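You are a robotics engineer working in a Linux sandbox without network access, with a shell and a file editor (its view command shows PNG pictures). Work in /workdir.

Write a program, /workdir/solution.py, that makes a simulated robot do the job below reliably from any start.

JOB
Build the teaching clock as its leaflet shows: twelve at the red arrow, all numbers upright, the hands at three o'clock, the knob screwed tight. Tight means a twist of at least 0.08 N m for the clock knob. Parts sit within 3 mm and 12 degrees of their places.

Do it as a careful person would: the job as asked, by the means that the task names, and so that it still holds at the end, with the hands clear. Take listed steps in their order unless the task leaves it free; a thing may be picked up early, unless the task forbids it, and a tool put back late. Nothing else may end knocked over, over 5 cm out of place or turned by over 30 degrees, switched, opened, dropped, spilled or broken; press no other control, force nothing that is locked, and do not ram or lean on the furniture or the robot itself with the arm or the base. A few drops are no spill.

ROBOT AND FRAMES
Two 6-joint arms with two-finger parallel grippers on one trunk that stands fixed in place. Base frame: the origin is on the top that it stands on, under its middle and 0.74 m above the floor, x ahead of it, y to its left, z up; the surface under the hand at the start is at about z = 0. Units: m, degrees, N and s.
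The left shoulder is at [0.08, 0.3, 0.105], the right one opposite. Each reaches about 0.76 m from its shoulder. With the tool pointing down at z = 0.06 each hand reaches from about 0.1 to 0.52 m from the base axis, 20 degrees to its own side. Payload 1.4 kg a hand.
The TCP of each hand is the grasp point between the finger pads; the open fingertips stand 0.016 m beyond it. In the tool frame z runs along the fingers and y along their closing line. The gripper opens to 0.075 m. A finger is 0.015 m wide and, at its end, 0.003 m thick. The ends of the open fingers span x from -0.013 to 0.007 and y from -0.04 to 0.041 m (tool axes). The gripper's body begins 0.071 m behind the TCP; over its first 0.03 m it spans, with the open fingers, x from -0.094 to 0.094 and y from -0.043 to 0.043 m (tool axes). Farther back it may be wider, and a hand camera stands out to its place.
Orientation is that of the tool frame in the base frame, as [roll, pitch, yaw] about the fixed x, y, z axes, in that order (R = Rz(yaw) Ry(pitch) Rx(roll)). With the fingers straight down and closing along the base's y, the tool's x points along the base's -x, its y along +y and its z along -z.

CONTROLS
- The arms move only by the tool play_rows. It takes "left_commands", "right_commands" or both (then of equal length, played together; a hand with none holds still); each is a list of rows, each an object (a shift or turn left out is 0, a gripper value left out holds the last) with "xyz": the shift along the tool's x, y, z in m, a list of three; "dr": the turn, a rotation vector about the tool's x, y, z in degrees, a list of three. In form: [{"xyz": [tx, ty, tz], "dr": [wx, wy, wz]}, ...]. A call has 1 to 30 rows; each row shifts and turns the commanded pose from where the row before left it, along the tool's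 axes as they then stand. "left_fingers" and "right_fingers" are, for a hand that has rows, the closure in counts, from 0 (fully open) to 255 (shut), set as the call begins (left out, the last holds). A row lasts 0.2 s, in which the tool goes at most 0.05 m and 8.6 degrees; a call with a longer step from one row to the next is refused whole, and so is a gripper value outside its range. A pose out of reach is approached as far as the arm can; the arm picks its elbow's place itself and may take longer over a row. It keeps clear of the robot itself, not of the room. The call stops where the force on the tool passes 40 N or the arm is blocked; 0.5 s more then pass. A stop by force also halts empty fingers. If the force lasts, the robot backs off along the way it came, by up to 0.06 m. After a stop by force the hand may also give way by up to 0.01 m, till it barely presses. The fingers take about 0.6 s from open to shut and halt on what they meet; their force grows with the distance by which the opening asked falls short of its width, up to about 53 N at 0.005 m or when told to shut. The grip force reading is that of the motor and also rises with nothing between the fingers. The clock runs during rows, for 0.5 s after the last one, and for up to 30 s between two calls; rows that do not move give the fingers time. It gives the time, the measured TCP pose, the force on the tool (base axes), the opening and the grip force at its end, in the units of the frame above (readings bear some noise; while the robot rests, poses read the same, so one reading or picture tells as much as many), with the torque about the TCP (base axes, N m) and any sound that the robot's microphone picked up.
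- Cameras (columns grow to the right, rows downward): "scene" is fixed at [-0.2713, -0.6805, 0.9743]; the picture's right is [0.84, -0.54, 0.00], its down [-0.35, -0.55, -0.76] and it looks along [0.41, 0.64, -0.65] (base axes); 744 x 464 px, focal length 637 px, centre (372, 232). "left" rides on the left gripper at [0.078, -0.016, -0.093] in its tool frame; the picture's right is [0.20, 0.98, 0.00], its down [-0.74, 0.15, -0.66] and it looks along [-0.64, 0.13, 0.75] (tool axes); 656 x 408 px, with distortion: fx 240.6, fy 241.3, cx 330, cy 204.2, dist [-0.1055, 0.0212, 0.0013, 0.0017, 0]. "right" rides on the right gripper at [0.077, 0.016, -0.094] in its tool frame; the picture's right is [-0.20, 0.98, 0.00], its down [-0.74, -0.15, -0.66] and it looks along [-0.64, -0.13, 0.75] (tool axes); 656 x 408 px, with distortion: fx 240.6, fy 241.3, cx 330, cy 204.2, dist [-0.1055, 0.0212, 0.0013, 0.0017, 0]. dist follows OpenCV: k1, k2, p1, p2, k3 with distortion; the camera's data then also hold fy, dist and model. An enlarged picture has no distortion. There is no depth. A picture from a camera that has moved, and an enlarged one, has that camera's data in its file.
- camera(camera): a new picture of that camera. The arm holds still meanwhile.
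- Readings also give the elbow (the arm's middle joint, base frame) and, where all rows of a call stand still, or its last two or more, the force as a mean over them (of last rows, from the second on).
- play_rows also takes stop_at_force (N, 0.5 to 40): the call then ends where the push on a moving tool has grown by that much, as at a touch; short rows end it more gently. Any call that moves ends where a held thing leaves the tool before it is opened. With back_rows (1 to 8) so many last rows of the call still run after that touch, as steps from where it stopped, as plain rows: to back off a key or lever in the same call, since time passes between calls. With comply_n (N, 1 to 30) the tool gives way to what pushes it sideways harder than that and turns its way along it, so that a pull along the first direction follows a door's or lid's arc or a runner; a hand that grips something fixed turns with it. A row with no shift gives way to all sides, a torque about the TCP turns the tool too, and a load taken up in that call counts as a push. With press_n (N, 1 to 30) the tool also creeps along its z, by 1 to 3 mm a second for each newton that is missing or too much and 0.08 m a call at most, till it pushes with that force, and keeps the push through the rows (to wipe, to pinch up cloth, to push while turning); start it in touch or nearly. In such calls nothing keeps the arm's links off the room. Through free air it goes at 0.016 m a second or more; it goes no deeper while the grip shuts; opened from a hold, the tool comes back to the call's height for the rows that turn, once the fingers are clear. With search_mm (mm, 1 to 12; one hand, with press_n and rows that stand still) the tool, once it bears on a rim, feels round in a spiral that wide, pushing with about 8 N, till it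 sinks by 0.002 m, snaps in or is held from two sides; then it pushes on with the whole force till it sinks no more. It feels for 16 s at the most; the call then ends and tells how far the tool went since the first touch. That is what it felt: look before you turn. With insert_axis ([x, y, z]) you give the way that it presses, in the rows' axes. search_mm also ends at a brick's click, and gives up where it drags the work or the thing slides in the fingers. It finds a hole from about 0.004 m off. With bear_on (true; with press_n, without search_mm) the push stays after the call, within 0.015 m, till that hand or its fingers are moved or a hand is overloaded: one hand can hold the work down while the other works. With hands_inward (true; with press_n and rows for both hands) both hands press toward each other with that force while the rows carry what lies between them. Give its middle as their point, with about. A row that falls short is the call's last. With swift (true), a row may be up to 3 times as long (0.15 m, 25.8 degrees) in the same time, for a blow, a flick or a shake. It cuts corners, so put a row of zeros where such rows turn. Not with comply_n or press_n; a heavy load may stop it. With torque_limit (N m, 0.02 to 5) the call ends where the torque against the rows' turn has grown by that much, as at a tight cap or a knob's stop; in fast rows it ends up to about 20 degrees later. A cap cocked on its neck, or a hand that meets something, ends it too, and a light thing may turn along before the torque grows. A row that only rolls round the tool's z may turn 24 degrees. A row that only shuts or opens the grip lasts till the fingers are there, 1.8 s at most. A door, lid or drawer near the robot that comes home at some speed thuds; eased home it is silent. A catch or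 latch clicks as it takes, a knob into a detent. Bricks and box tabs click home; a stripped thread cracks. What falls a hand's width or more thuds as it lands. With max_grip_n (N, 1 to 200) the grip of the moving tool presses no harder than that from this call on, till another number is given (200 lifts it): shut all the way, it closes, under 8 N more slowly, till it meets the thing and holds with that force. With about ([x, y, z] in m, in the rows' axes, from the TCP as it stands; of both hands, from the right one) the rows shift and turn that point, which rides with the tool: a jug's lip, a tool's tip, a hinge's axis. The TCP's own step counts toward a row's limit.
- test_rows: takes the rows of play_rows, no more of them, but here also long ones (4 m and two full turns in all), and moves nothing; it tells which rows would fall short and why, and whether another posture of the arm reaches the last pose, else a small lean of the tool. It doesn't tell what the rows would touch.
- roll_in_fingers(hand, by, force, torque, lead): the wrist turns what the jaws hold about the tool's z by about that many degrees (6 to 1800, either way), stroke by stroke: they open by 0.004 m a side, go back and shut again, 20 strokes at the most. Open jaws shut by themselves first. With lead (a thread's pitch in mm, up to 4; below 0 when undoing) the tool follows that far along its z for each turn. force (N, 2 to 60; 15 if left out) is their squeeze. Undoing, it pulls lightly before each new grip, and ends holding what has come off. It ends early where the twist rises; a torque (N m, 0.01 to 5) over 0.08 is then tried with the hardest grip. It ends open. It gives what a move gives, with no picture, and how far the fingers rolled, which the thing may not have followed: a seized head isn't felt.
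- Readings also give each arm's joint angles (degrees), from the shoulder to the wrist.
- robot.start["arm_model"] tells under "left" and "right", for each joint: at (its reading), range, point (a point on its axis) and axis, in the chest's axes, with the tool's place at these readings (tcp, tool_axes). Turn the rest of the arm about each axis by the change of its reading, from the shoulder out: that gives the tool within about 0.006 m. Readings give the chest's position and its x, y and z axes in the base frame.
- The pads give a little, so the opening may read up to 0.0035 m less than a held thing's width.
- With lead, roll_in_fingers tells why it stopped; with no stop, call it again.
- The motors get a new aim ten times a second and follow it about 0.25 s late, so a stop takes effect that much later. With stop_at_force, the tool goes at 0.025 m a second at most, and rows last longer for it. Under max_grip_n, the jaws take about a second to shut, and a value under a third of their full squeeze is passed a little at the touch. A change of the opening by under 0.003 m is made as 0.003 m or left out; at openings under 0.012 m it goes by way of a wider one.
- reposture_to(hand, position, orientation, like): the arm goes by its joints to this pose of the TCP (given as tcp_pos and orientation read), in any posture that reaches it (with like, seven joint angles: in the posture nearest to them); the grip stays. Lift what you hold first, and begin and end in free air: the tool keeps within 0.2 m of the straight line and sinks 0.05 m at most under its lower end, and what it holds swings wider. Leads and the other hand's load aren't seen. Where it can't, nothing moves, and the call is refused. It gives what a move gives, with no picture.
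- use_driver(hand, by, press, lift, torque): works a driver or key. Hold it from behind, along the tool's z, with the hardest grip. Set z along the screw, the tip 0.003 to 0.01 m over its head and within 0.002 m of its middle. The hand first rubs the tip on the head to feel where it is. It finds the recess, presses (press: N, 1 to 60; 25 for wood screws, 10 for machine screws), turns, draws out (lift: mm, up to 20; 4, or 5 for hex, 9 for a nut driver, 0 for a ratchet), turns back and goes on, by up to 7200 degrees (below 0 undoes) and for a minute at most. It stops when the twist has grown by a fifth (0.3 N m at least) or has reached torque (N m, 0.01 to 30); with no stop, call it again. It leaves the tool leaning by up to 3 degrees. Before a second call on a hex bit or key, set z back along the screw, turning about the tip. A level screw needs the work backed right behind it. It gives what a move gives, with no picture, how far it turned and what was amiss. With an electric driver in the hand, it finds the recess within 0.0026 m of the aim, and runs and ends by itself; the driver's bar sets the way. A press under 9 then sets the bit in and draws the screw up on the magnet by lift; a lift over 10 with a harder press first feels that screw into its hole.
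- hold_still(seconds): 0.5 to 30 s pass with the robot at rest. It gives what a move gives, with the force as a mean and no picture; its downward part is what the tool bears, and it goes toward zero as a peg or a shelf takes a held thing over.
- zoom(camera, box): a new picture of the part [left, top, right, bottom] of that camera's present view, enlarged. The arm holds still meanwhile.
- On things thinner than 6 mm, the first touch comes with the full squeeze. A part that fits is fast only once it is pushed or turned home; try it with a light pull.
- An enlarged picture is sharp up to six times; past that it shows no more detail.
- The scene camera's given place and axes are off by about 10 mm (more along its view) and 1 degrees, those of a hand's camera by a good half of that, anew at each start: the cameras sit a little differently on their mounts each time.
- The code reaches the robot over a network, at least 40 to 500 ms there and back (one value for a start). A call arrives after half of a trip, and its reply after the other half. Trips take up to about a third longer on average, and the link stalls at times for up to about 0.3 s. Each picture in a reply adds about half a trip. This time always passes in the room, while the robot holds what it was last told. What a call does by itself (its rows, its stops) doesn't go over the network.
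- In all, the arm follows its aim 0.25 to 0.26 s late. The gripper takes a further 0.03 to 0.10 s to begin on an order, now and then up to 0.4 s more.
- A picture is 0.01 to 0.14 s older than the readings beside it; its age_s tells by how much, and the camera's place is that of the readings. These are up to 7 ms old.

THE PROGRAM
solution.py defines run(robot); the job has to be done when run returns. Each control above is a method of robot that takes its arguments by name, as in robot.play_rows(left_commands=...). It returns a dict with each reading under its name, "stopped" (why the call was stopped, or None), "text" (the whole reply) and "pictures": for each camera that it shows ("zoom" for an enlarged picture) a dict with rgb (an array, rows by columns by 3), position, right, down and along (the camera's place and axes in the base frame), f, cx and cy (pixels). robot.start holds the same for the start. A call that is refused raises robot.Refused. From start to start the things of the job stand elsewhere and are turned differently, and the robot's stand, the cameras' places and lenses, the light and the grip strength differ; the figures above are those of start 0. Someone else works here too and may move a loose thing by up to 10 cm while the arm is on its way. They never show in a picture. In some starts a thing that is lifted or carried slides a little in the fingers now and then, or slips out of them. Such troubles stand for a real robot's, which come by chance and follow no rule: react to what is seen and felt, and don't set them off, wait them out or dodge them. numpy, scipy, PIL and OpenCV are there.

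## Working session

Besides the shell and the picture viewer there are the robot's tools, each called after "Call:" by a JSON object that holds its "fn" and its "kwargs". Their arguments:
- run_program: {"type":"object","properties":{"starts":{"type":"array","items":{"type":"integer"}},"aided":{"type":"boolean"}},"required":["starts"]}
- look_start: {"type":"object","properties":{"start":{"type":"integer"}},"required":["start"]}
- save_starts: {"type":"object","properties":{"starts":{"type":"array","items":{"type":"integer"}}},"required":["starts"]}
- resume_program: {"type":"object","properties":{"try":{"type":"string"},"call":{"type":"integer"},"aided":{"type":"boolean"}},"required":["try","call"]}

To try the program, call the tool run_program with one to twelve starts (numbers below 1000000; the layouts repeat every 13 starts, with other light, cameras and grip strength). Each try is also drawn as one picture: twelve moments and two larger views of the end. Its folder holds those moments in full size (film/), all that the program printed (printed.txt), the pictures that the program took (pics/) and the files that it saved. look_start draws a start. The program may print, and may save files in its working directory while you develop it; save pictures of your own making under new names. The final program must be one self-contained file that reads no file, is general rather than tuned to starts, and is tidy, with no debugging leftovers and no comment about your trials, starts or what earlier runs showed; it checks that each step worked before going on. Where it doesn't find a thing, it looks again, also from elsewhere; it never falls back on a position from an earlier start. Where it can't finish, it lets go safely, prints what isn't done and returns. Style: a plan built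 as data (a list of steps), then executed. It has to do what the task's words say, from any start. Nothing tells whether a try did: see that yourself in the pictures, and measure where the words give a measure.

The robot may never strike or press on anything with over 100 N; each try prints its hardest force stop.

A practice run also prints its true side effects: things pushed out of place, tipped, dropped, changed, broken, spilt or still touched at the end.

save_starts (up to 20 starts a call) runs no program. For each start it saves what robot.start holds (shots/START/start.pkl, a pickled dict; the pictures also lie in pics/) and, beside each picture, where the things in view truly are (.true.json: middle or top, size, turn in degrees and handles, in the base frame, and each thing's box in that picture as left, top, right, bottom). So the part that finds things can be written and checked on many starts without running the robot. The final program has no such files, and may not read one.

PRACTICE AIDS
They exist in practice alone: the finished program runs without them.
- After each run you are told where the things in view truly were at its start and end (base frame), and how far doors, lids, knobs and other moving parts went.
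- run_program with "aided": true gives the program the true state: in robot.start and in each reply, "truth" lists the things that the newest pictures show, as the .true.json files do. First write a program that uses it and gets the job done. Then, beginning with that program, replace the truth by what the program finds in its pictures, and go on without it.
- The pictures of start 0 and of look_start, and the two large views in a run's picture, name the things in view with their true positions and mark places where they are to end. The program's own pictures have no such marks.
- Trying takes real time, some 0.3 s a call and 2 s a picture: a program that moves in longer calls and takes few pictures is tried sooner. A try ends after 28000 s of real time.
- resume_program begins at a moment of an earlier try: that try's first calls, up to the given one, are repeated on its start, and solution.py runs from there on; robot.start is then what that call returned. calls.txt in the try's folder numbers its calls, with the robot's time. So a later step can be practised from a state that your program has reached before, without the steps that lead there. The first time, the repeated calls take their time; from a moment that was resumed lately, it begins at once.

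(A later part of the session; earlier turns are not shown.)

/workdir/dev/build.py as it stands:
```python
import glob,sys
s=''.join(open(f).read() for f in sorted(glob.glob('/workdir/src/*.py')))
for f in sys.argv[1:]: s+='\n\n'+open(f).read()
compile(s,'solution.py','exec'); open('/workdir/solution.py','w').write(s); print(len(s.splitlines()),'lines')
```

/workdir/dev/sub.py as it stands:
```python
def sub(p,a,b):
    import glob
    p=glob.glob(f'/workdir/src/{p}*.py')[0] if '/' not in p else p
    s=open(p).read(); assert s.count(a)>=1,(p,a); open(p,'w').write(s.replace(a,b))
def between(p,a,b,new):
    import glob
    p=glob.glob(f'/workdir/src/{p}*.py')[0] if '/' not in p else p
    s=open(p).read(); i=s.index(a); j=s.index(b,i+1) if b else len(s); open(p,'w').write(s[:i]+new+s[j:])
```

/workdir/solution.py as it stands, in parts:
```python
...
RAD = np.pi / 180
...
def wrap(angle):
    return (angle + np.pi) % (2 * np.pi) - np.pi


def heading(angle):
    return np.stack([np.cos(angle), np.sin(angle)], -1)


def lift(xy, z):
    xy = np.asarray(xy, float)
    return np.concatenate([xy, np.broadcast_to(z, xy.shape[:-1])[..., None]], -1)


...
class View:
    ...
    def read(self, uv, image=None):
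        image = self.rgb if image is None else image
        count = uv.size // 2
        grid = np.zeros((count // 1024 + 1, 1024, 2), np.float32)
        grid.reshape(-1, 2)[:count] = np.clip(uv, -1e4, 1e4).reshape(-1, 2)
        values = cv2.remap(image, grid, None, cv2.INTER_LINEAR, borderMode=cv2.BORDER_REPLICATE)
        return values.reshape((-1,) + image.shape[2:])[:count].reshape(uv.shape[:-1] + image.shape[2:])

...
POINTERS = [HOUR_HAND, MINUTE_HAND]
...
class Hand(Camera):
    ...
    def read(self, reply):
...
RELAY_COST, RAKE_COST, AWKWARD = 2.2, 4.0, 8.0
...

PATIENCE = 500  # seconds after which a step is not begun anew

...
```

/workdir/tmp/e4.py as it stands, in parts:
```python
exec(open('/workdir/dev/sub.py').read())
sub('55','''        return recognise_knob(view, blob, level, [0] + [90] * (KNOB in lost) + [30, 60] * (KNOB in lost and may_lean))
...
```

```bash
cd /workdir && awk -F'[][]' '$2>=500 && $2<=860' runs/047_start95/trace.txt | grep "STEP\|PUSH\|push\|PICK\|PUT\|TROUBLE\|note minute\|STOPPED\|put_down" | cut -c1-200
```

```text
[502] PUSH minute hand left hour hand 15.2 [-86.6 -50.    0. ] 0.02 [ 17.  71.  49.  -5.  95. -89.]
[505] note minute hand err [ 1.9  2.2 -3.3] yaw -1 tilt 0 0 z 0.01
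[509] note minute hand err [-0.4  8.3  0.8] yaw 0 tilt 0 0 z 0.01
[509] push minute hand [0.761, 0.062, 0.005] 0
[509] PUSH minute hand left hour hand 11.1 [-70.7 -70.7   0. ] 0.0 [ 18.  67.  56.  -8.  91. -89.]
[512] note minute hand err [ 1.   6.5 -1.6] yaw 0 tilt 0 0 z 0.01
[516] note minute hand err [ 0.9  6.  -1. ] yaw -1 tilt 0 0 z 0.01
[516] push minute hand [0.749, 0.032, 0.005] 0
[516] PUSH minute hand left hour hand 10.87 [-70.7 -70.7   0. ] 0.0 [ 17.  70.  48.   0.  82. -91.]
[519] note minute hand err [ 0.5  3.7 -2.3] yaw -1 tilt 0 0 z 0.01
[523] note minute hand err [ 1.8  6.  -1. ] yaw 0 tilt 0 0 z 0.01
[523] push minute hand [0.746, 0.014, 0.005] 0
[523] PUSH minute hand left hour hand 10.69 [-70.7 -70.7   0. ] 0.0 [ 20.  72.  44.   1.  88. -88.]
[526] note minute hand err [ 2.   5.8 -2.6] yaw 0 tilt 0 0 z 0.01
[530] note minute hand err [ 1.5  6.4 -1. ] yaw -1 tilt 0 0 z 0.01
[530] push minute hand [0.746, 0.001, 0.005] 0
[530] PUSH minute hand left hour hand 11.24 [-70.7 -70.7   0. ] 0.0 [ 18.  73.  42.   1.  79. -95.]
[533] note minute hand err [ 1.4  6.4 -0.8] yaw -2 tilt 0 0 z 0.01
[537] note minute hand err [ 1.6  7.5 -0.7] yaw 0 tilt 0 0 z 0.01
[537] push minute hand [0.746, -0.011, 0.005] 0
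[537] PUSH minute hand left hour hand 11.26 [-50.  -86.6   0. ] 0.0 [19. 70. 49. -2. 87. 90.]
[540] note minute hand err [ 0.9  4.9 -0.6] yaw 0 tilt 0 0 z 0.01
[544] push minute hand [0.75, -0.025, 0.005] 0
[544] PUT DOWN hour hand
[549] put_down q [ 61.  15. 111.  18. 109.  24.] lean 41.95
[552] note minute hand err [-0.7  6.   1.1] yaw 0 tilt 0 0 z 0.01
[552] STEP bring the knob within reach clock 802.2 cpu 84.02
[552] STEP put the hour hand in its place clock 802.2 cpu 84.08
[552] PICK hour hand left width 25.6 cost 0.21 tilt 0 lean 10
[570] STEP put the minute hand in its place clock 824.9 cpu 85.08
[573] note minute hand err [1.5 4.1 2.9] yaw 0 tilt 0 0 z 0.01
[573] TROUBLE the minute hand is out of reach
[576] note minute hand err [-1.2  2.5  4.7] yaw 0 tilt 1 0 z 0.01
[576] PUSH minute hand right None 14.29 [-50.   86.6   0. ] 0.0 [16. 74. 44. -3. 86. 85.]
[580] note minute hand err [0.4 4.1 2. ] yaw 0 tilt 1 0 z 0.01
[584] note minute hand err [2.7 2.4 2. ] yaw 0 tilt 1 0 z 0.01
[584] push minute hand [0.746, 0.009, 0.005] 0
[584] PUSH minute hand left None 14.23 [-70.7 -70.7   0. ] 0.02 [20. 69. 54. -9. 97. 83.]
[588] note minute hand err [ 2.6  1.3 -2.7] yaw -1 tilt 1 0 z 0.01
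[592] note minute hand err [ 3.9  4.5 -1.6] yaw 1 tilt 0 0 z 0.01
[592] push minute hand [0.743, -0.007, 0.005] 0
[592] PUSH minute hand right None 12.42 [-70.7  70.7   0. ] 0.0 [ 22.  79.  30.   7.  79. -84.]
[596] note minute hand err [3.2 3.1 1.2] yaw 1 tilt 0 0 z 0.01
[600] note minute hand err [2.9 1.9 2.5] yaw 2 tilt 0 0 z 0.01
[600] push minute hand [0.727, 0.019, 0.005] 0
[600] PUSH minute hand left None 10.09 [-70.7 -70.7   0. ] 0.0 [ 20.  72.  47.  -0. 105.  89.]
[604] note minute hand err [ 3.4  4.2 -2.4] yaw 0 tilt 0 0 z 0.01
[608] note minute hand err [ 3.4  3.8 -1.4] yaw 0 tilt 0 0 z 0.01
[608] push minute hand [0.723, -0.001, 0.005] 0
[608] PUSH minute hand left None 10.28 [-50.  -86.6   0. ] 0.0 [ 21.  69.  51.  -2. 102.  87.]
[611] note minute hand err [ 2.5  2.2 -2.8] yaw 0 tilt 1 0 z 0.01
[615] note minute hand err [0.8 3.1 0.6] yaw 0 tilt 0 0 z 0.01
[615] push minute hand [0.726, -0.022, 0.005] 0
[615] PUSH minute hand left None 11.36 [-50.  -86.6   0. ] 0.0 [ 25.  74.  42.   1.  88. -87.]
[618] note minute hand err [ 2.5  6.8 -2.9] yaw 1 tilt 0 0 z 0.01
[622] note minute hand err [ 2.6  6.2 -1.2] yaw 0 tilt 0 0 z 0.01
[622] push minute hand [0.73, -0.03, 0.005] 0
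[622] PUSH minute hand left None 12.2 [-50.  -86.6   0. ] 0.0 [ 22.  76.  38.   4.  75. -92.]
[625] note minute hand err [ 0.7  4.2 -1.7] yaw 0 tilt 0 0 z 0.01
[629] note minute hand err [ 1.6  6.9 -0.9] yaw 0 tilt 0 0 z 0.01
[629] push minute hand [0.734, -0.036, 0.005] 0
[629] PUSH minute hand left None 13.65 [-50.  -86.6   0. ] 0.0 [ 22.  78.  34.   4. 101.  85.]
[633] note minute hand err [ 3.9  4.6 -1.4] yaw 0 tilt 0 0 z 0.01
[637] note minute hand err [2.  3.9 0.1] yaw -1 tilt 0 0 z 0.01
[637] push minute hand [0.736, -0.047, 0.005] 0
[637] PUSH minute hand right None 12.02 [-96.6  25.9   0. ] 0.0 [ 19.  78.  31.   9.  76. -82.]
[641] note minute hand err [2.9 2.9 2.8] yaw 0 tilt 0 0 z 0.01
[645] note minute hand err [3.5 3.5 1.5] yaw 0 tilt 1 0 z 0.01
[645] push minute hand [0.715, -0.037, 0.005] 0
[645] TROUBLE the minute hand is out of reach
[650] note minute hand err [1.2 1.5 2.5] yaw 0 tilt 1 0 z 0.01
[650] PUSH minute hand right None 10.05 [-50.  -86.6   0. ] 0.0 [ 29.  73.  47.  -5.  98. -82.]
[654] note minute hand err [2.1 5.8 0.4] yaw 0 tilt 1 0 z 0.01
[658] note minute hand err [3.1 6.4 0.2] yaw -1 tilt 1 0 z 0.01
[658] push minute hand [0.716, -0.048, 0.005] 0
[658] PUSH minute hand right None 10.24 [-96.6  25.9   0. ] 0.0 [ 18.  73.  38.  11.  71. -89.]
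[661] note minute hand err [2.3 4.7 0.8] yaw -1 tilt 1 0 z 0.01
[665] note minute hand err [3.1 2.8 1.5] yaw 1 tilt 0 0 z 0.01
[665] push minute hand [0.697, -0.036, 0.005] 0
[665] PUSH minute hand left None 8.57 [-70.7 -70.7   0. ] 0.0 [ 24.  70.  48.   0.  76. -95.]
[669] note minute hand err [ 1.   5.4 -1.8] yaw 0 tilt 0 0 z 0.01
[673] note minute hand err [ 2.1  6.2 -0.8] yaw 0 tilt 0 0 z 0.01
[673] push minute hand [0.699, -0.043, 0.005] 0
[673] PUSH minute hand right None 8.86 [-50.  -86.6   0. ] 0.0 [ 29.  68.  52.  -3.  94. -80.]
[677] note minute hand err [3.  2.8 0.6] yaw -1 tilt 1 0 z 0.01
[681] note minute hand err [2.9 6.5 1. ] yaw -1 tilt 1 0 z 0.01
[681] push minute hand [0.702, -0.06, 0.005] 0
[681] PUSH minute hand right None 8.85 [-96.6  25.9   0. ] 0.0 [ 16.  69.  44.  14.  90. 103.]
[684] note minute hand err [2.2 2.9 2.6] yaw -1 tilt 1 0 z 0.01
[688] note minute hand err [1.8 2.8 3.1] yaw 0 tilt 0 0 z 0.01
[688] push minute hand [0.692, -0.047, 0.005] 0
[688] PUSH minute hand left None 8.18 [-70.7 -70.7   0. ] 0.0 [ 27.  70.  49.  -1.  84. -93.]
[692] note minute hand err [ 2.6  8.2 -1.3] yaw 0 tilt 0 0 z 0.01
[696] note minute hand err [ 2.6  6.4 -0.6] yaw 0 tilt 0 0 z 0.01
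[696] push minute hand [0.694, -0.055, 0.005] 0
[696] PUSH minute hand right None 8.43 [-50.  -86.6   0. ] 0.0 [ 29.  67.  51.   6.  97. -95.]
[700] note minute hand err [3.  3.1 1.2] yaw -1 tilt 1 0 z 0.01
[704] note minute hand err [2.3 5.6 1.2] yaw 0 tilt 0 0 z 0.01
[704] push minute hand [0.698, -0.072, 0.005] 0
[704] PUSH minute hand right None 8.12 [-96.6  25.9   0. ] 0.0 [16. 66. 50. 11. 93. 89.]
[707] note minute hand err [2.1 3.4 1.8] yaw 0 tilt 0 0 z 0.01
[711] note minute hand err [1.8 2.5 2.5] yaw 0 tilt 0 0 z 0.01
[711] push minute hand [0.681, -0.057, 0.005] 0
[711] PUSH minute hand right None 7.38 [-50.  -86.6   0. ] 0.0 [  29.   63.   57.    9.   96. -103.]
[715] note minute hand err [2.5 4.1 1.8] yaw 0 tilt 0 0 z 0.01
[719] note minute hand err [1.5 4.4 1.5] yaw 0 tilt 0 0 z 0.01
[719] push minute hand [0.687, -0.073, 0.005] 0
[719] TROUBLE the minute hand is out of reach
[724] note minute hand err [0.7 3.1 4.2] yaw 0 tilt 1 0 z 0.01
[724] PUSH minute hand right None 7.26 [-96.6  25.9   0. ] 0.0 [ 14.  61.  60.   5.  88. 103.]
[727] note minute hand err [1.5 2.6 2.6] yaw 0 tilt 1 0 z 0.01
[731] note minute hand err [1.8 2.7 2.7] yaw 0 tilt 0 0 z 0.01
[731] push minute hand [0.672, -0.058, 0.005] 0
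[731] PUSH minute hand right None 7.19 [-50.  -86.6   0. ] 0.0 [ 25.  58.  65.   3.  82. -92.]
[734] note minute hand err [2.2 5.5 0.2] yaw 0 tilt 0 0 z 0.01
[738] note minute hand err [2.1 5.8 0.2] yaw -1 tilt 0 0 z 0.01
[738] push minute hand [0.671, -0.076, 0.005] 0
[738] PUSH minute hand right None 6.77 [-96.6  25.9   0. ] 0.0 [ 19.  60.  56.  17. 104.  99.]
[741] note minute hand err [2.2 3.7 1.4] yaw -1 tilt 0 0 z 0.01
[745] note minute hand err [2.9 3.5 2. ] yaw 0 tilt 0 0 z 0.01
[745] push minute hand [0.651, -0.065, 0.005] 0
[745] PICK minute hand right width 25.6 cost 4.56 tilt 0 lean 47
[748] note minute hand err [3.1 5.7 0.4] yaw 0 tilt 1 0 z 0.01
[750] note minute hand err [ 4.8  6.3 -0.4] yaw 1 tilt 1 0 z 0.01
[754] PUT DOWN minute hand
[759] note minute hand err [3. 2. 0.] yaw 0 tilt 0 0 z 0.01
[759] put_down q [ 59.  13. 112.  54. 140.  88.] lean 47.08
[759] PICK minute hand left width 25.6 cost 0.21 tilt 0 lean 10
[763] note minute hand err [2.1 3.1 0.8] yaw 0 tilt 0 0 z 0.01
[765] note minute hand err [ 2.5  2.8 -0.1] yaw 0 tilt 0 0 z 0.01
[778] STEP put the knob in its place clock 1285.1 cpu 151.55
[778] PICK knob left width 27.0 cost 0.0 tilt 0 lean 0
[800] STEP screw the knob tight clock 1312.4 cpu 152.49
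[847] STOPPED stopped in row 24 (left hand): the torque grew by the amount asked; the commanded pose is now the measured one
[852] STOPPED stopped in row 7 (left hand): the torque grew by the amount asked; the commanded pose is now the measured one
[858] STOPPED stopped in row 3 (left hand): the torque grew by the amount asked; the commanded pose is now the measured one
```

```bash
cd /workdir && awk -F'[][]' '$2>=190 && $2<=206' runs/047_start96/trace.txt | cut -c1-240; sed -n '/    def fetch/,/    def pick/p;/    def bring_near/,/^class /p' solution.py
```

```text
[190] glide left miss [ 0.6 -0.4 -0.6] [ 0.1 -0.5 -0.1] F [-1.3, 0.6, 2.3]
[191] note block 7 err [ 4.7 -2.3 -1.6] yaw 0 tilt 0 0 z 0.01
[192] glide left miss [ 0.4 -1.4  0.3] [ 0.1 -0.1  0.1] F [0.1, 0.5, 1.8]
[194] see_load sup 0.88 held [ -2.1   0.2  27.4   0.1   0.3 120.4] open 31.4
[195] glide left miss [-0.4 -1.2 -2.4] [-0.   0.1  0.1] F [-3.3, -2.4, -1.8]
[196] follow left 3 q [-38.  -6. 120.  68.  92.  -6.] miss [0.2 1.9 0.2]
[197] see_load sup 0.91 held [ -2.2   0.2  27.3   0.1   0.3 120.4] open 31.4
[197] see_board left sup 0.96 291 board [292.1 380.6 -86.2]
[197] sight_seat [-0.8 -0.  48.4 -0.  -0.2 -0. ] F [-0.9, -0.9, -0.2]
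[198] STOPPED stopped in row 5 (left hand): the held thing left the tool; the commanded pose is now the measured one
[198] glide left miss [-6.6 -5.1 12.6] [-1.4  1.2  0.1] F [-0.5, -1.3, -1.1]
[198] TROUBLE the left arm was stopped: stopped in row 5 (left hand): the held thing left the tool; the commanded pose is now the measured one
[201] glide left miss [ 0.3  1.9 -0.5] [ 0.7  0.1 -0.1] F [-0.6, -0.2, -2.0]
[202] look left
[203] recognise red [20.8 42.9] ('block 7', 1.56, 0.93)
[203] note block 7 err [ 2.7 -0.9 -2.8] yaw -19 tilt 58 58 z 0.03
[203] identify left missing [] strangers []
[203] PICK block 7 left width 33.0 cost 0.26 tilt 58 lean 10
[204] follow left 2 q [-60. -10. 126.  70.  84.  65.] miss [ 0.1  1.  -0.2]
[206] note block 7 err [ 2.  -2.  -0.5] yaw -21 tilt 58 58 z 0.03
    def bring_near(self, shape, rakes=POINTERS):
        """Moves a part that is hard to grip to a better place, with the fingers or with one of the rakes."""
        for number in range(10):
            if shape in self.seated or not self.is_awkward(shape):
                return
            if number == 0:
                self.inspect(shape)
                continue
            slides = self.slides(shape)
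            tools = [(rake, inv(grip_at(np.zeros(2), np.pi / 2, RAKE_LEAN, 0.001)))
                     for rake in rakes if rake is not shape and rake in self.loose and not self.is_awkward(rake)]
            options = [(stroke.cost + RAKE_COST * bool(tool), hand, tool, stroke) for hand in self.hands
                       for tool in [None, *tools] for stroke in self.strokes(hand, shape, slides, tool)]
            if not options:
                return
            _, hand, tool, stroke = min(options, key=lambda option: option[0])
            if tool:
                self.rake(hand, shape, tool[0])
            else:
                self.push(hand, shape, stroke)

    def rake(self, hand, shape, rake):
        """Takes a clock hand by its hub, draws the part nearer with its blade, and puts it down again."""
        self.fetch(rake, lambda taker, _, grips: np.where(rake_grips(grips) & (taker is hand), 0, np.inf))
        for _ in range(6):
            strokes = self.is_awkward(shape) and list(self.strokes(hand, shape, self.slides(shape), hand.load))
            if not strokes:
                break
            self.push(hand, shape, min(strokes, key=lambda stroke: stroke.cost))
        self.put_down(hand)

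    def fetch(self, shape, use_costs=None):
    def fetch(self, shape, use_costs=None):
        """Takes the part in a grip that suits its use, which is to be seated unless told; gives the hand."""
        """Takes the part in a grip that suits its use, which is to be seated unless told; gives the hand."""
        relayed = False
        relayed = False
        for _ in range(10):
        for _ in range(10):
            self.bring_near(shape, [] if use_costs else POINTERS)
            self.bring_near(shape, [] if use_costs else POINTERS)
            if shape not in self.loose:
            if shape not in self.loose:
                continue
                continue
            T = levelled(self.loose[shape])
            T = levelled(self.loose[shape])
            grips = grips_of(shape, T)
            grips = grips_of(shape, T)
            choices = [(hand, grip) for hand in self.hands for grip in grips]
            choices = [(hand, grip) for hand in self.hands for grip in grips]
            take = use = np.full(max(len(choices), 1), np.inf)
            take = use = np.full(max(len(choices), 1), np.inf)
            if grips:
            if grips:
                take = np.concatenate([self.grip_costs(hand, shape, T, grips, GRIP_PLAY) for hand in self.hands])
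                take = np.concatenate([self.grip_costs(hand, shape, T, grips, GRIP_PLAY) for hand in self.hands])
            if grips and is_upright(T):
            if grips and is_upright(T):
                use = np.concatenate([(use_costs or self.seat_costs)(hand, shape, grips) for hand in self.hands])
                use = np.concatenate([(use_costs or self.seat_costs)(hand, shape, grips) for hand in self.hands])
            if np.isinf(take.min()):
            if np.isinf(take.min()):
                raise Trouble(f"the {shape.name} is out of reach")
                raise Trouble(f"the {shape.name} is out of reach")
            if is_upright(T) and np.isinf(use.min()):
            if is_upright(T) and np.isinf(use.min()):
                raise Trouble(f"there is no room to seat the {shape.name}")
                raise Trouble(f"there is no room to seat the {shape.name}")
            if (take + use).min() < take.min() + use.min() + (20 if relayed else RELAY_COST + 4 * bool(use_costs)):
            if (take + use).min() < take.min() + use.min() + (20 if relayed else RELAY_COST + 4 * bool(use_costs)):
                hand, grip = choices[(take + use).argmin()]
                hand, grip = choices[(take + use).argmin()]
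                if self.pick(hand, shape, grip):
                if self.pick(hand, shape, grip):
                    return hand
                    return hand
            else:
            else:
                use = np.concatenate([righting_costs(hand, shape, grips) for hand in self.hands])
                use = np.concatenate([righting_costs(hand, shape, grips) for hand in self.hands])
                hand, grip = choices[(take + use).argmin()]
                hand, grip = choices[(take + use).argmin()]
                if self.pick(hand, shape, grip):
                if self.pick(hand, shape, grip):
                    self.put_down(hand, use_costs)
                    self.put_down(hand, use_costs)
                    relayed = True
                    relayed = True
                    if not is_upright(T):
                    if not is_upright(T):
                        self.inspect(shape)
                        self.inspect(shape)
        raise Trouble(f"the {shape.name} can't be taken")
        raise Trouble(f"the {shape.name} can't be taken")


    def inspect(self, shape):
    def inspect(self, shape):
        """Looks at a part and at what is round it from near by."""
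        """Looks at a part and at what is round it from near by."""
        points = cube(apply(self.loose[shape], shape.middle), shape.radius + 0.04)
        points = cube(apply(self.loose[shape], shape.middle), shape.radius + 0.04)
        hand = self.watch(points, 0.2)
        hand = self.watch(points, 0.2)
        self.look(hand)
        self.look(hand)
        self.see_part(self.snap(hand, points), shape)
        self.see_part(self.snap(hand, points), shape)


    def sight_part(self, hand, shape, margin):
    def sight_part(self, hand, shape, margin):
        """Looks at a loose part from over it; tells whether it lies about as was thought."""
        """Looks at a loose part from over it; tells whether it lies about as was thought."""
        before = self.loose[shape]
        before = self.loose[shape]
        view = self.snap(hand, cube(apply(before, shape.middle), shape.radius + margin))
        view = self.snap(hand, cube(apply(before, shape.middle), shape.radius + margin))
        if not self.see_part(view, shape):
        if not self.see_part(view, shape):
            return False
            return False
        if margin > 0.02:
        if margin > 0.02:
            self.identify(view, [colour for colour in BLOCK_COLOURS[:6] if colour != shape.colour], enlarge=False)
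            self.identify(view, [colour for colour in BLOCK_COLOURS[:6] if colour != shape.colour], enlarge=False)
        if shape is KNOB:
        if shape is KNOB:
            self.loose[shape] = levelled(self.loose[shape] @ flat(0, 0, yaw_of(inv(self.loose[shape]) @ before)))
            self.loose[shape] = levelled(self.loose[shape] @ flat(0, 0, yaw_of(inv(self.loose[shape]) @ before)))
        change = step_of(inv(before) @ self.loose[shape])
        change = step_of(inv(before) @ self.loose[shape])
        return norm(change[:3]) < 0.025 and norm(change[3:]) < 20 * RAD
        return norm(change[:3]) < 0.025 and norm(change[3:]) < 20 * RAD


    def pick(self, hand, shape, grip):
    def pick(self, hand, shape, grip):
        """Takes the part up; tells whether it was there to be taken in that way."""
        def goal():
            return levelled(self.loose[shape]) @ grip.pose

        top = apply(self.loose[shape], shape.corners)[:, 2].max()
        hover = shifted(goal(), dz=max(HOVER, top + 0.02 - goal()[2, 3] + FINGER_END))
        self.go(hand, hand.solve(hover), min(grip.width + 0.03, FULL_OPENING), hand.solve(goal()))
        hand.wait(4)
        if not self.sight_part(hand, shape, 0.035):
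            return False
        if not np.isfinite(self.grip_costs(hand, shape, levelled(self.loose[shape]), [grip], GRIP_PLAY)[0]):
            return False
        self.shunned.append((hand.name, hand.solve(goal())))
        hand.reach(shifted(goal(), dz=top + 0.008 - goal()[2, 3] + FINGER_END), 0.003, opening=grip.width + GRIP_PLAY)
        if not self.sight_part(hand, shape, 0.01):
            hand.rise(0.015)
            return False
        hand.reach(goal(), 0.002, pace=0.2)
        hand.wait(4, opening=0.0, max_grip_n=HARDEST_GRIP)
        if abs(hand.opening - grip.width + 0.001) > 0.004:
            raise Trouble(f"the fingers missed the {shape.name}")
        self.shunned.pop()
        lifted = shifted(goal(), dz=HOVER)
        held = inv(hand.pose) @ self.loose.pop(shape)
        hand.load = shape, shifted(held, dy=-apply(held, shape.middle * (shape not in POINTERS))[1])
        view = self.snap(hand, cube(apply(hand.pose @ held, shape.middle), shape.radius + 0.008))
        self.see_load(view, hand, fresh=True)
        hand.reach(lifted, 0.005)
        return True

    def elbow_room(self, shape, points, level=0.0):
        """How far the part would be from everything that rises above that level, with its middle at these points."""
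        spheres = lift(lift(points, 0.0), shape.radius)
        sides = [solid[1:][np.arange(FACES + 1) % FACES] for solid in self.solids([shape]) if -solid[0, 3] > level]
        return np.min([solid_gaps(spheres, sides), self.room.gaps(spheres), gaps(spheres, FEET_BALLS)], 0)

    def free_spots(self, shape):
        """Places on the table, well within its edges, where there is room for the part and the fingers."""
        points = MAP[::3, ::3][(self.room.inland & (norm(MAP - self.board[:2, 3]) < 0.38))[::3, ::3]]
        return points[self.elbow_room(shape, points) > 0.025]

    def retake_costs(self, shape, poses, use_costs):
        """How awkward it would be to take the part from these poses in one of the best grips for its use."""
        grips = grips_of(shape, poses[0])
        cost = np.full(len(poses), 60.0)
        for hand in self.hands:
            use = use_costs(hand, shape, grips)
            for k in np.argsort(use)[:3 if is_upright(poses[0]) else np.sum(use < use.min() + 6)]:
                space = self.space(hand, grips[k].width + GRIP_PLAY)
                cost = np.minimum(cost, use[k] + posture_cost(space, poses @ grips[k].pose))
        return cost

    def put_down(self, hand, use_costs=None):
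        """Sets the held part on the table, as upright as can be, where it is easy to take again."""
        shape, held = hand.load
        self.see_load(self.snap(hand, cube(apply(hand.pose @ held, shape.middle), shape.radius + 0.02)), hand)
        held = hand.load[1]
        spots = self.free_spots(shape)
        places = np.array([flat(*spot, yaw) for spot in spots for yaw in np.arange(12) * 30 * RAD]).reshape(-1, 4, 4)
        for lean in LEANS[np.argsort(lean_costs(shape, held))]:
            rest = tool_pose(np.zeros(3), 0.0, lean) @ held
            rest = shifted(rest, *-apply(rest, shape.middle)[:2], -apply(rest, shape.corners)[:, 2].min())
            space = self.space(hand, hand.opening + GRIP_PLAY)
            cost = posture_cost(space, places @ rest @ inv(held), self.shunned)
            cost += 2 * norm(places[:, :2, 3] - hand.pose[:2, 3])
            best = np.argsort(cost)[:min(np.isfinite(cost).sum(), 400)]
            if len(best):
                break
        else:
            raise Trouble(f"there is no place to put the {shape.name} down")
        final = settled(shape, rest)
        use_costs = (use_costs or self.seat_costs) if is_upright(final) else righting_costs
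        place = places[best[(cost[best] + self.retake_costs(shape, places[best] @ final, use_costs)).argmin()]]
        goal = shifted(place @ rest @ inv(held), dz=0.001)
        self.go(hand, hand.solve(shifted(goal, dz=HOVER)), onward=hand.solve(goal))
        hand.glide([goal], 0.15, stop_at_force=TOUCH)
        self.let_go(hand)
        self.note(shape, place @ final)

    def let_go(self, hand):
        hand.wait(3, opening=hand.opening + RELEASE_PLAY)
        hand.load = None
        hand.rise(HOVER)

    def slides(self, shape):
        """Directions in which the part can slide over free table to where it can be gripped, with their costs."""
        T = levelled(self.loose[shape])
        directions, lengths = lift(heading(np.arange(24) * 15 * RAD), 0.0), np.arange(31) * 0.01
        shifts = lengths[:, None, None] * directions
        places = (apply(T, shape.middle) + shifts)[..., :2]
        room = self.elbow_room(shape, places, apply(T, shape.corners)[:, 2].min() + 0.005)
        good = (np.minimum.accumulate(room) > np.minimum(room[0], 0.005) - 0.003) & self.room.inland[cell_of(places)]
        good &= ((np.arange(len(lengths)) % 4 == 0) & (lengths > 0))[:, None]
        grips = grips_of(shape, T)
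        if not grips:  # a clock hand on its edge falls flat when it is pushed across
            return [(direction, 0.0) for direction in directions[good[4] & (abs(directions @ T[:3, 2]) > 0.8)]]
        grips = grips[::5 if len(grips) > 100 else 1]
        cost = np.full(good.shape, np.inf)
        if good.any():
            take = [self.grip_costs(hand, shape, frame(p=shifts[good]) @ T, grips, GRIP_PLAY) for hand in self.hands]
            cost[good] = np.min(take, (0, 2)) + 25 * norm(shifts[good])
        return [(direction, least) for direction, least in zip(directions, cost.min(0)) if np.isfinite(least)]

    def behind(self, shape, direction, aside):
        """Where the pusher's end goes down to push the part in that direction, so far along its length."""
        T = self.loose[shape]
        pieces = [apply(T, piece) for piece in shape.pieces]
        line = apply(T, shape.middle + (0, aside, 0)) - np.arange(0.08, 0, -0.001)[:, None] * direction
        line[:, 2] = max(np.vstack(pieces)[:, 2].max() - 0.014, T[2, 3] * is_upright(T) + 0.003)
        return line[np.argmax(solid_gaps(lift(line, PUSH_GAP), [standing_solid(piece) for piece in pieces]) < 0)]

    def strokes(self, hand, shape, slides, load):
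        """The best ways for the hand, shut or with that rake, to push the part along each of the slides."""
        held, opening = ([load[0]], np.ptp(load[0].corners[:, 0])) if load else ([], 0.0)
        spaces = [self.space(hand, opening, held + pushed, load) for pushed in ([], [shape])]
        toward = -SIDES[hand.name] * hand.turret_toward(self.loose[shape][:3, 3])
        attitudes = pushing_poses(self.random, toward, load, 6000)
        for direction, slide_cost in sorted(slides, key=lambda slide: slide[1]):
            for aside in (0.0, 0.5 * shape.radius)[:1 + (shape in POINTERS)]:
                poses = frame(p=self.behind(shape, direction, aside)) @ attitudes
                q = hand.solve(poses)
                poses = poses[usable(q) & (q[:, 2] > MIN_BEND + 6 * RAD)][:150]
                cost = posture_cost(spaces[0], poses, self.shunned) + 3 * (1 + poses[:, 2, 2]) + 150 * aside
                poses, cost = poses[np.isfinite(cost)], cost[np.isfinite(cost)]
                way = frame(p=np.linspace(0.25, 1, 4)[:, None, None] * PUSH_LENGTH * direction)
                cost += posture_cost(spaces[1], way @ poses, self.shunned).max(0)
                if np.isfinite(cost).any():
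                    yield Stroke(slide_cost + cost.min(), poses[cost.argmin()], direction, aside)

    def push(self, hand, shape, stroke):
        """Pushes the part a little way over the table, and looks where it has got to."""
        before, planned = self.loose[shape], self.behind(shape, stroke.direction, stroke.aside)
        hand.wait(3, opening=0.0)
        self.go(hand, hand.solve(shifted(stroke.pose, dz=HOVER)), onward=hand.solve(stroke.pose))
        self.shunned.append((hand.name, hand.solve(stroke.pose)))
        self.sight_part(hand, shape, 0.035)
        self.loose.setdefault(shape, before)
        start = shifted(stroke.pose, *self.behind(shape, stroke.direction, stroke.aside) - planned)
        if norm((start - stroke.pose)[:3, 3]) > 0.025:
            return
        hand.glide([shifted(start, dz=0.02), start], 0.1)
        hand.glide([shifted(start, *PUSH_LENGTH * stroke.direction)], 0.1)
        eased = shifted(start, *(PUSH_LENGTH - 0.008) * stroke.direction)
        hand.glide([shifted(eased, dz=0.004), shifted(eased, dz=HOVER)], 0.2)
        self.loose[shape] = shifted(self.loose[shape], *(PUSH_LENGTH - PUSH_GAP + 0.004) * stroke.direction)
        self.shunned.clear()
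        self.sight_part(hand, shape, 0.05)

    def recover(self):
        """Leaves both hands empty and up off the table."""
        for hand in self.hands:
            if hand.load:
                hand.wait(2)
                if hand.opening < 0.006:
                    self.lose(hand.load[0], hand.pose @ hand.load[1])
                    hand.load = None
            if hand.pose[2, 3] < FINGER_END + POST_TOP:
                if hand.load:
                    hand.rise(HOVER)
                else:
                    self.let_go(hand)
            if hand.load:
                self.put_down(hand)


# ---------------------------------------------------------------------------
# Building the clock
# ---------------------------------------------------------------------------

THREAD_PITCH, THREAD_LENGTH = 0.001, 0.003
KNOB_OPENING, LONGEST_STROKE = 0.036, 160 * RAD
KNOB_DRAG = 6 * RAD  # about so far the knob takes the minute hand along as it comes tight


class Builder(Handler):
```

```bash
cd /workdir && cat > tmp/pushes.py <<'E'
import sys,re,pickle,numpy as np
for run in sys.argv[1:]:
    st,log=pickle.load(open(f'/workdir/runs/{run}/log.pkl','rb'))
    def truth(n,name,back=True):
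        for i in range(n-1,-1,-1):
            for t in log[i][2].get('truth') or []:
                if t['name']==name: return t
    print('==',run); cur=None
    for l in open(f'/workdir/runs/{run}/trace.txt'):
        m=re.match(r'\[(\d+)\] PUSH (minute hand|hour hand) (\w+) (None|hour hand|minute hand) (\S+) \[(.*?)\] (\S+)',l)
        if m: cur=m
        m=re.match(r'\[(\d+)\] push (minute hand|hour hand)',l)
        if m and cur:
            a,b=truth(int(cur[1])+3,cur[2]),truth(int(m[1]),m[2]); d=[float(x) for x in cur[6].split()]
            if a and b:
                mv=(np.array(b['centre'])-a['centre'])*1000
                print(cur[1],cur[3],cur[4][:4],'cost',cur[5],'dir',round(np.degrees(np.arctan2(d[1],d[0]))),'aside',cur[7],'| from',a['centre'][:2],'blade',(a['yaw']+90+180)%360-180,'-> move',mv[:2].round(),'turn',(b['yaw']-a['yaw']+180)%360-180)
            cur=None
E
python tmp/pushes.py 047_start95; grep -l "PUSH minute\|PUSH hour" runs/04*/trace.txt runs/03[5-9]*/trace.txt | xargs grep -c "PUSH minute\|PUSH hour"; grep -n "^PUSH_\|^RAKE_\|^FLATTEST\|^MIN_BEND\|^RELAY\|^AWKWARD\|^HOVER" solution.py; sed -n '/def is_awkward/,/def bring_near/p;/^def pushing_poses/,/^# ----/p;/^def pointer/,/^# ----/p' solution.py
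```

```text
== 047_start95
502 left hour cost 15.2 dir -150 aside 0.02 | from [0.779, 0.078] blade 103.0 -> move [-18. -16.] turn 54.0
509 left hour cost 11.1 dir -135 aside 0.0 | from [0.761, 0.062] blade 157.0 -> move [-12. -30.] turn 28.0
516 left hour cost 10.87 dir -135 aside 0.0 | from [0.749, 0.032] blade -175.0 -> move [ -3. -18.] turn 10.0
523 left hour cost 10.69 dir -135 aside 0.0 | from [0.746, 0.014] blade -165.0 -> move [  0. -13.] turn 2.0
530 left hour cost 11.24 dir -135 aside 0.0 | from [0.746, 0.001] blade -163.0 -> move [  0. -12.] turn -1.0
537 left hour cost 11.26 dir -120 aside 0.0 | from [0.746, -0.011] blade -164.0 -> move [  4. -14.] turn 14.0
576 right None cost 14.29 dir 120 aside 0.0 | from [0.75, -0.025] blade -150.0 -> move [-4. 34.] turn -59.0
584 left None cost 14.23 dir -135 aside 0.02 | from [0.746, 0.009] blade 151.0 -> move [ -3. -16.] turn 40.0
592 right None cost 12.42 dir 135 aside 0.0 | from [0.743, -0.007] blade -169.0 -> move [-16.  26.] turn -9.0
600 left None cost 10.09 dir -135 aside 0.0 | from [0.727, 0.019] blade -178.0 -> move [ -4. -20.] turn 8.0
608 left None cost 10.28 dir -120 aside 0.0 | from [0.723, -0.001] blade -170.0 -> move [  3. -21.] turn 20.0
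615 left None cost 11.36 dir -120 aside 0.0 | from [0.726, -0.022] blade -150.0 -> move [ 4. -8.] turn 6.0
622 left None cost 12.2 dir -120 aside 0.0 | from [0.73, -0.03] blade -144.0 -> move [ 4. -6.] turn 5.0
629 left None cost 13.65 dir -120 aside 0.0 | from [0.734, -0.036] blade -139.0 -> move [  2. -11.] turn -10.0
637 right None cost 12.02 dir 165 aside 0.0 | from [0.736, -0.047] blade -149.0 -> move [-21.  10.] turn -2.0
650 right None cost 10.05 dir -120 aside 0.0 | from [0.715, -0.037] blade -151.0 -> move [  1. -11.] turn 0.0
658 right None cost 10.24 dir 165 aside 0.0 | from [0.716, -0.048] blade -151.0 -> move [-19.  12.] turn -2.0
665 left None cost 8.57 dir -135 aside 0.0 | from [0.697, -0.036] blade -153.0 -> move [ 2. -7.] turn 2.0
673 right None cost 8.86 dir -120 aside 0.0 | from [0.699, -0.043] blade -151.0 -> move [  3. -17.] turn 0.0
681 right None cost 8.85 dir 165 aside 0.0 | from [0.702, -0.06] blade -151.0 -> move [-10.  13.] turn -14.0
688 left None cost 8.18 dir -135 aside 0.0 | from [0.692, -0.047] blade -165.0 -> move [ 2. -8.] turn 9.0
696 right None cost 8.43 dir -120 aside 0.0 | from [0.694, -0.055] blade -156.0 -> move [  4. -17.] turn 9.0
704 right None cost 8.12 dir 165 aside 0.0 | from [0.698, -0.072] blade -147.0 -> move [-17.  15.] turn -12.0
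711 right None cost 7.38 dir -120 aside 0.0 | from [0.681, -0.057] blade -159.0 -> move [  6. -16.] turn 10.0
724 right None cost 7.26 dir 165 aside 0.0 | from [0.687, -0.073] blade -149.0 -> move [-15.  15.] turn -11.0
731 right None cost 7.19 dir -120 aside 0.0 | from [0.672, -0.058] blade -160.0 -> move [ -1. -18.] turn 8.0
738 right None cost 6.77 dir 165 aside 0.0 | from [0.671, -0.076] blade -152.0 -> move [-20.  11.] turn -5.0
runs/045_start68/trace.txt:2
runs/045_start69/trace.txt:16
runs/047_start94/trace.txt:1
runs/047_start95/trace.txt:27
runs/035_start30/trace.txt:23
runs/037_start55/trace.txt:1
runs/037_start61/trace.txt:1
runs/038_start56/trace.txt:19
runs/038_start62/trace.txt:2
1523:MIN_BEND = 22 * RAD
1884:FLATTEST_PUSH = 78 * RAD
1885:HOVER = 0.035
2474:RELAY_COST, RAKE_COST, AWKWARD = 2.2, 4.0, 8.0
2475:PUSH_LENGTH, PUSH_GAP = 0.05, 0.014
2476:RAKE_LEAN = 42 * RAD
def pushing_poses(random, toward, load, count):
    """Poses of the tool, most of them leaning toward that way, with the fingers' or the rake's end on the origin."""
    lean = FLATTEST_PUSH * random.uniform(0, 1, count) ** 0.7
    poses = tool_pose(np.zeros(3), toward + 0.5 * random.normal(size=count) ** 3, lean)
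    poses = poses @ frame(turn(2, random.uniform(-np.pi, np.pi, count)))
    corners = np.vstack(finger_pieces(0.0)[:2])
    end, rest = corners[corners[:, 2] > 0], corners[corners[:, 2] < 0]
    if load:
        rake, held = load
        end, rest = (apply(held, rake.corners[part]) for part in (rake.corners[:, 1] > 0.02, rake.corners[:, 1] < 0.02))
    end, rest = (points @ np.swapaxes(poses[:, :3, :3], 1, 2) for points in (end, rest))
    poses[:, :3, 3] = -lift(end[..., :2].mean(1), end[..., 2].min(1))
    return poses[rest[..., 2].min(1) > end[..., 2].min(1) + (0.001 if load else 0.005)]


def posture_cost(space, poses, shunned=()):
    """How awkward it is to work at each of these tool poses from above; infinite where it can't be done."""
    q, above = space.hand.solve(poses), space.hand.solve(flat(0, 0, 0, HOVER) @ poses)
    cost = np.full(q.shape[:-1], np.inf)
    good = usable(q) & usable(above) & (abs(q - above).max(-1) < 0.7)
    if good.any():
        q, above = q[good], above[good]
        gap = np.minimum(space.gaps(q, ignore_other=True), space.gaps(above, ignore_other=True))
        least, ample = np.array([0.006, 0.001, 0.0005, -0.004]), np.array([0.04, 0.025, 0.005, -0.002])
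        tight = np.clip((ample - gap) / (ample - least), 0, None)
        cramped = np.clip(1 - np.minimum(joint_margin(q), joint_margin(above)) / (12 * RAD), 0, 1)
        stretched = np.clip((55 * RAD - above[:, 2]) / (25 * RAD), 0, 1.5)
        tried = shun_cost(space.hand, q, shunned)
        cost[good] = np.where((tight < 1).all(-1), tight ** 2 @ (4, 3, 2, 1) + cramped + stretched + tried, np.inf)
    return cost


# ---------------------------------------------------------------------------
    def is_awkward(self, shape):
        """Finds the part, and tells whether it lies where it is hard to grip."""
        self.search([shape], 7)
        if shape not in self.loose:
            raise Trouble(f"the {shape.name} is not found")
        T = levelled(self.loose[shape])
        grips = grips_of(shape, T)
        return not grips or all(self.grip_costs(hand, shape, T, grips, GRIP_PLAY).min() + len(self.shunned) > AWKWARD
                                for hand in self.hands)

    def bring_near(self, shape, rakes=POINTERS):
```

```bash
cd /workdir && rm -rf tmp/src_046 && cp -r src tmp/src_046 && python - <<'E'
exec(open('/workdir/dev/sub.py').read())
sub('85','''        return [(direction, least) for direction, least in zip(directions, cost.min(0)) if np.isfinite(least)]
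''','''        cost = cost.min(0)
        if shape in POINTERS:
            cost = np.where(np.isfinite(cost), np.minimum(cost[blade_drift(T, angles)], cost + DRIFT_COST), cost)
        return [(direction, least) for direction, least in zip(directions, cost) if np.isfinite(least)]
''')
sub('85','''        directions, lengths = lift(heading(np.arange(24) * 15 * RAD), 0.0), np.arange(31) * 0.01
''','''        angles, lengths = np.arange(24) * 15 * RAD, np.arange(31) * 0.01
        directions = lift(heading(angles), 0.0)
''')
sub('85','RELAY_COST, RAKE_COST, AWKWARD = 2.2, 4.0, 8.0','RELAY_COST, RAKE_COST, DRIFT_COST, AWKWARD = 2.2, 4.0, 5.0, 8.0')
sub('70','''def pushing_poses(''','''def blade_drift(T, angles):
    """For a push along each of these angles, which of them a clock hand then takes: one nearly square to its blade."""
    aslant = wrap(2 * (angles - np.arctan2(T[1, 0], T[0, 0]))) / 2
    taken = angles + (np.clip(aslant, -FRICTION_CONE, FRICTION_CONE) - aslant) * (abs(aslant) < 80 * RAD)
    return abs(wrap(taken[:, None] - angles)).argmin(1)


def pushing_poses(''')
sub('70','FLATTEST_PUSH = 78 * RAD','FLATTEST_PUSH, FRICTION_CONE = 78 * RAD, 20 * RAD')
sub('90','PATIENCE = 500 ','PATIENCE = 900 ')
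E
python dev/build.py && awk 'length>120' solution.py; cat dev/replay.py; python tmp/pushes.py 045_start69 038_start56 035_start30 2>&1 | cut -c1-150
```

```text
3038 lines
"""python -i style helper: replay(run, upto) runs that try's own solution.py on its logged replies."""
import pickle,glob,types,sys,os,numpy as np
from PIL import Image
class Halt(BaseException): pass
class Player:
    class Refused(Exception): pass
    def __init__(s,d,upto):
        s.d=d; s.start,s.log=pickle.load(open(d+'/log.pkl','rb')); s.n=0; s.z=0; s.upto=upto
        s.pics=sorted(glob.glob(d+'/pics/*_zoom.png'),key=lambda f:int(os.path.basename(f).split('_')[0]))
        s.pics=s.pics[-sum(l[0]=='zoom' for l in s.log):]
    def halt(s): raise Halt
    def __getattr__(s,name):
        def call(**k):
            if s.n>=s.upto: raise Halt
            n,kk,r=s.log[s.n]; s.n+=1
            assert n==name or print("MISMATCH",s.n,n,name) or s.halt()
            if n=='zoom':
                assert abs(np.array(kk["box"])-k["box"]).max()<=2 or print("MISMATCH",s.n,kk,k) or s.halt()
                r=dict(r); r['pictures']={'zoom':dict(r['pictures']['zoom'],rgb=np.array(Image.open(s.pics[s.z]).convert('RGB')))}; s.z+=1
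            return r
        return call
def replay(run,upto,source=None):
    d='/workdir/runs/'+run; m=types.ModuleType('m'); exec(compile(open(source or d+'/solution.py').read(),'sol','exec'),m.__dict__)
    cwd=os.getcwd(); os.makedirs('/tmp/replay',exist_ok=True); os.chdir('/tmp/replay')
    try: m.run(Player(d,upto))
    except Halt: pass
    os.chdir(cwd)
    return m,m.BUILDER
== 045_start69
== 038_start56
== 035_start30
519 left hour cost 15.38 dir -150 aside 0.02 | from [0.779, 0.078] blade 103.0 -> move [-17. -15.] turn 52.0
526 left hour cost 11.72 dir -135 aside 0.0 | from [0.762, 0.063] blade 155.0 -> move [-17. -33.] turn 20.0
533 left hour cost 10.81 dir -135 aside 0.0 | from [0.745, 0.03] blade 175.0 -> move [ -6. -23.] turn 14.0
540 left hour cost 10.28 dir -135 aside 0.0 | from [0.739, 0.007] blade -171.0 -> move [ -2. -18.] turn 7.0
547 left hour cost 10.34 dir -135 aside 0.0 | from [0.737, -0.011] blade -164.0 -> move [  0. -12.] turn 1.0
554 left hour cost 10.63 dir -135 aside 0.0 | from [0.737, -0.023] blade -163.0 -> move [  0. -14.] turn 1.0
566 right None cost 12.56 dir -120 aside 0.0 | from [0.737, -0.037] blade -162.0 -> move [ -7. -20.] turn 1.0
574 right None cost 10.85 dir -120 aside 0.0 | from [0.73, -0.057] blade -161.0 -> move [  2. -16.] turn 10.0
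581 right None cost 10.22 dir 165 aside 0.0 | from [0.732, -0.073] blade -151.0 -> move [-23.   9.] turn -1.0
588 right None cost 9.12 dir -120 aside 0.0 | from [0.709, -0.064] blade -152.0 -> move [  2. -16.] turn -1.0
595 right None cost 8.81 dir 165 aside 0.0 | from [0.711, -0.08] blade -153.0 -> move [-7. 14.] turn -19.0
602 right None cost 8.57 dir -135 aside 0.0 | from [0.704, -0.066] blade -172.0 -> move [ -3. -16.] turn 7.0
609 right None cost 8.13 dir -135 aside 0.0 | from [0.701, -0.082] blade -165.0 -> move [  0. -12.] turn 5.0
616 right None cost 7.84 dir 165 aside 0.0 | from [0.701, -0.094] blade -160.0 -> move [-7. 13.] turn -9.0
647 right None cost 7.51 dir -135 aside 0.0 | from [0.694, -0.081] blade -169.0 -> move [ -2. -18.] turn 2.0
655 right None cost 7.21 dir -135 aside 0.0 | from [0.692, -0.099] blade -167.0 -> move [  2. -13.] turn 8.0
662 right None cost 7.29 dir 165 aside 0.0 | from [0.694, -0.112] blade -159.0 -> move [-7. 13.] turn -11.0
669 right None cost 6.87 dir -135 aside 0.0 | from [0.687, -0.099] blade -170.0 -> move [ -1. -15.] turn 8.0
676 right None cost 6.89 dir 165 aside 0.0 | from [0.686, -0.114] blade -162.0 -> move [-8. 13.] turn -7.0
684 right None cost 6.65 dir -135 aside 0.0 | from [0.678, -0.101] blade -169.0 -> move [  2. -14.] turn 6.0
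692 right None cost 6.72 dir 165 aside 0.0 | from [0.68, -0.115] blade -163.0 -> move [-8. 12.] turn -4.0
699 right None cost 6.28 dir -135 aside 0.0 | from [0.672, -0.103] blade -167.0 -> move [  2. -14.] turn 7.0
706 right None cost 6.33 dir 165 aside 0.0 | from [0.674, -0.117] blade -160.0 -> move [-6. 13.] turn -13.0
```

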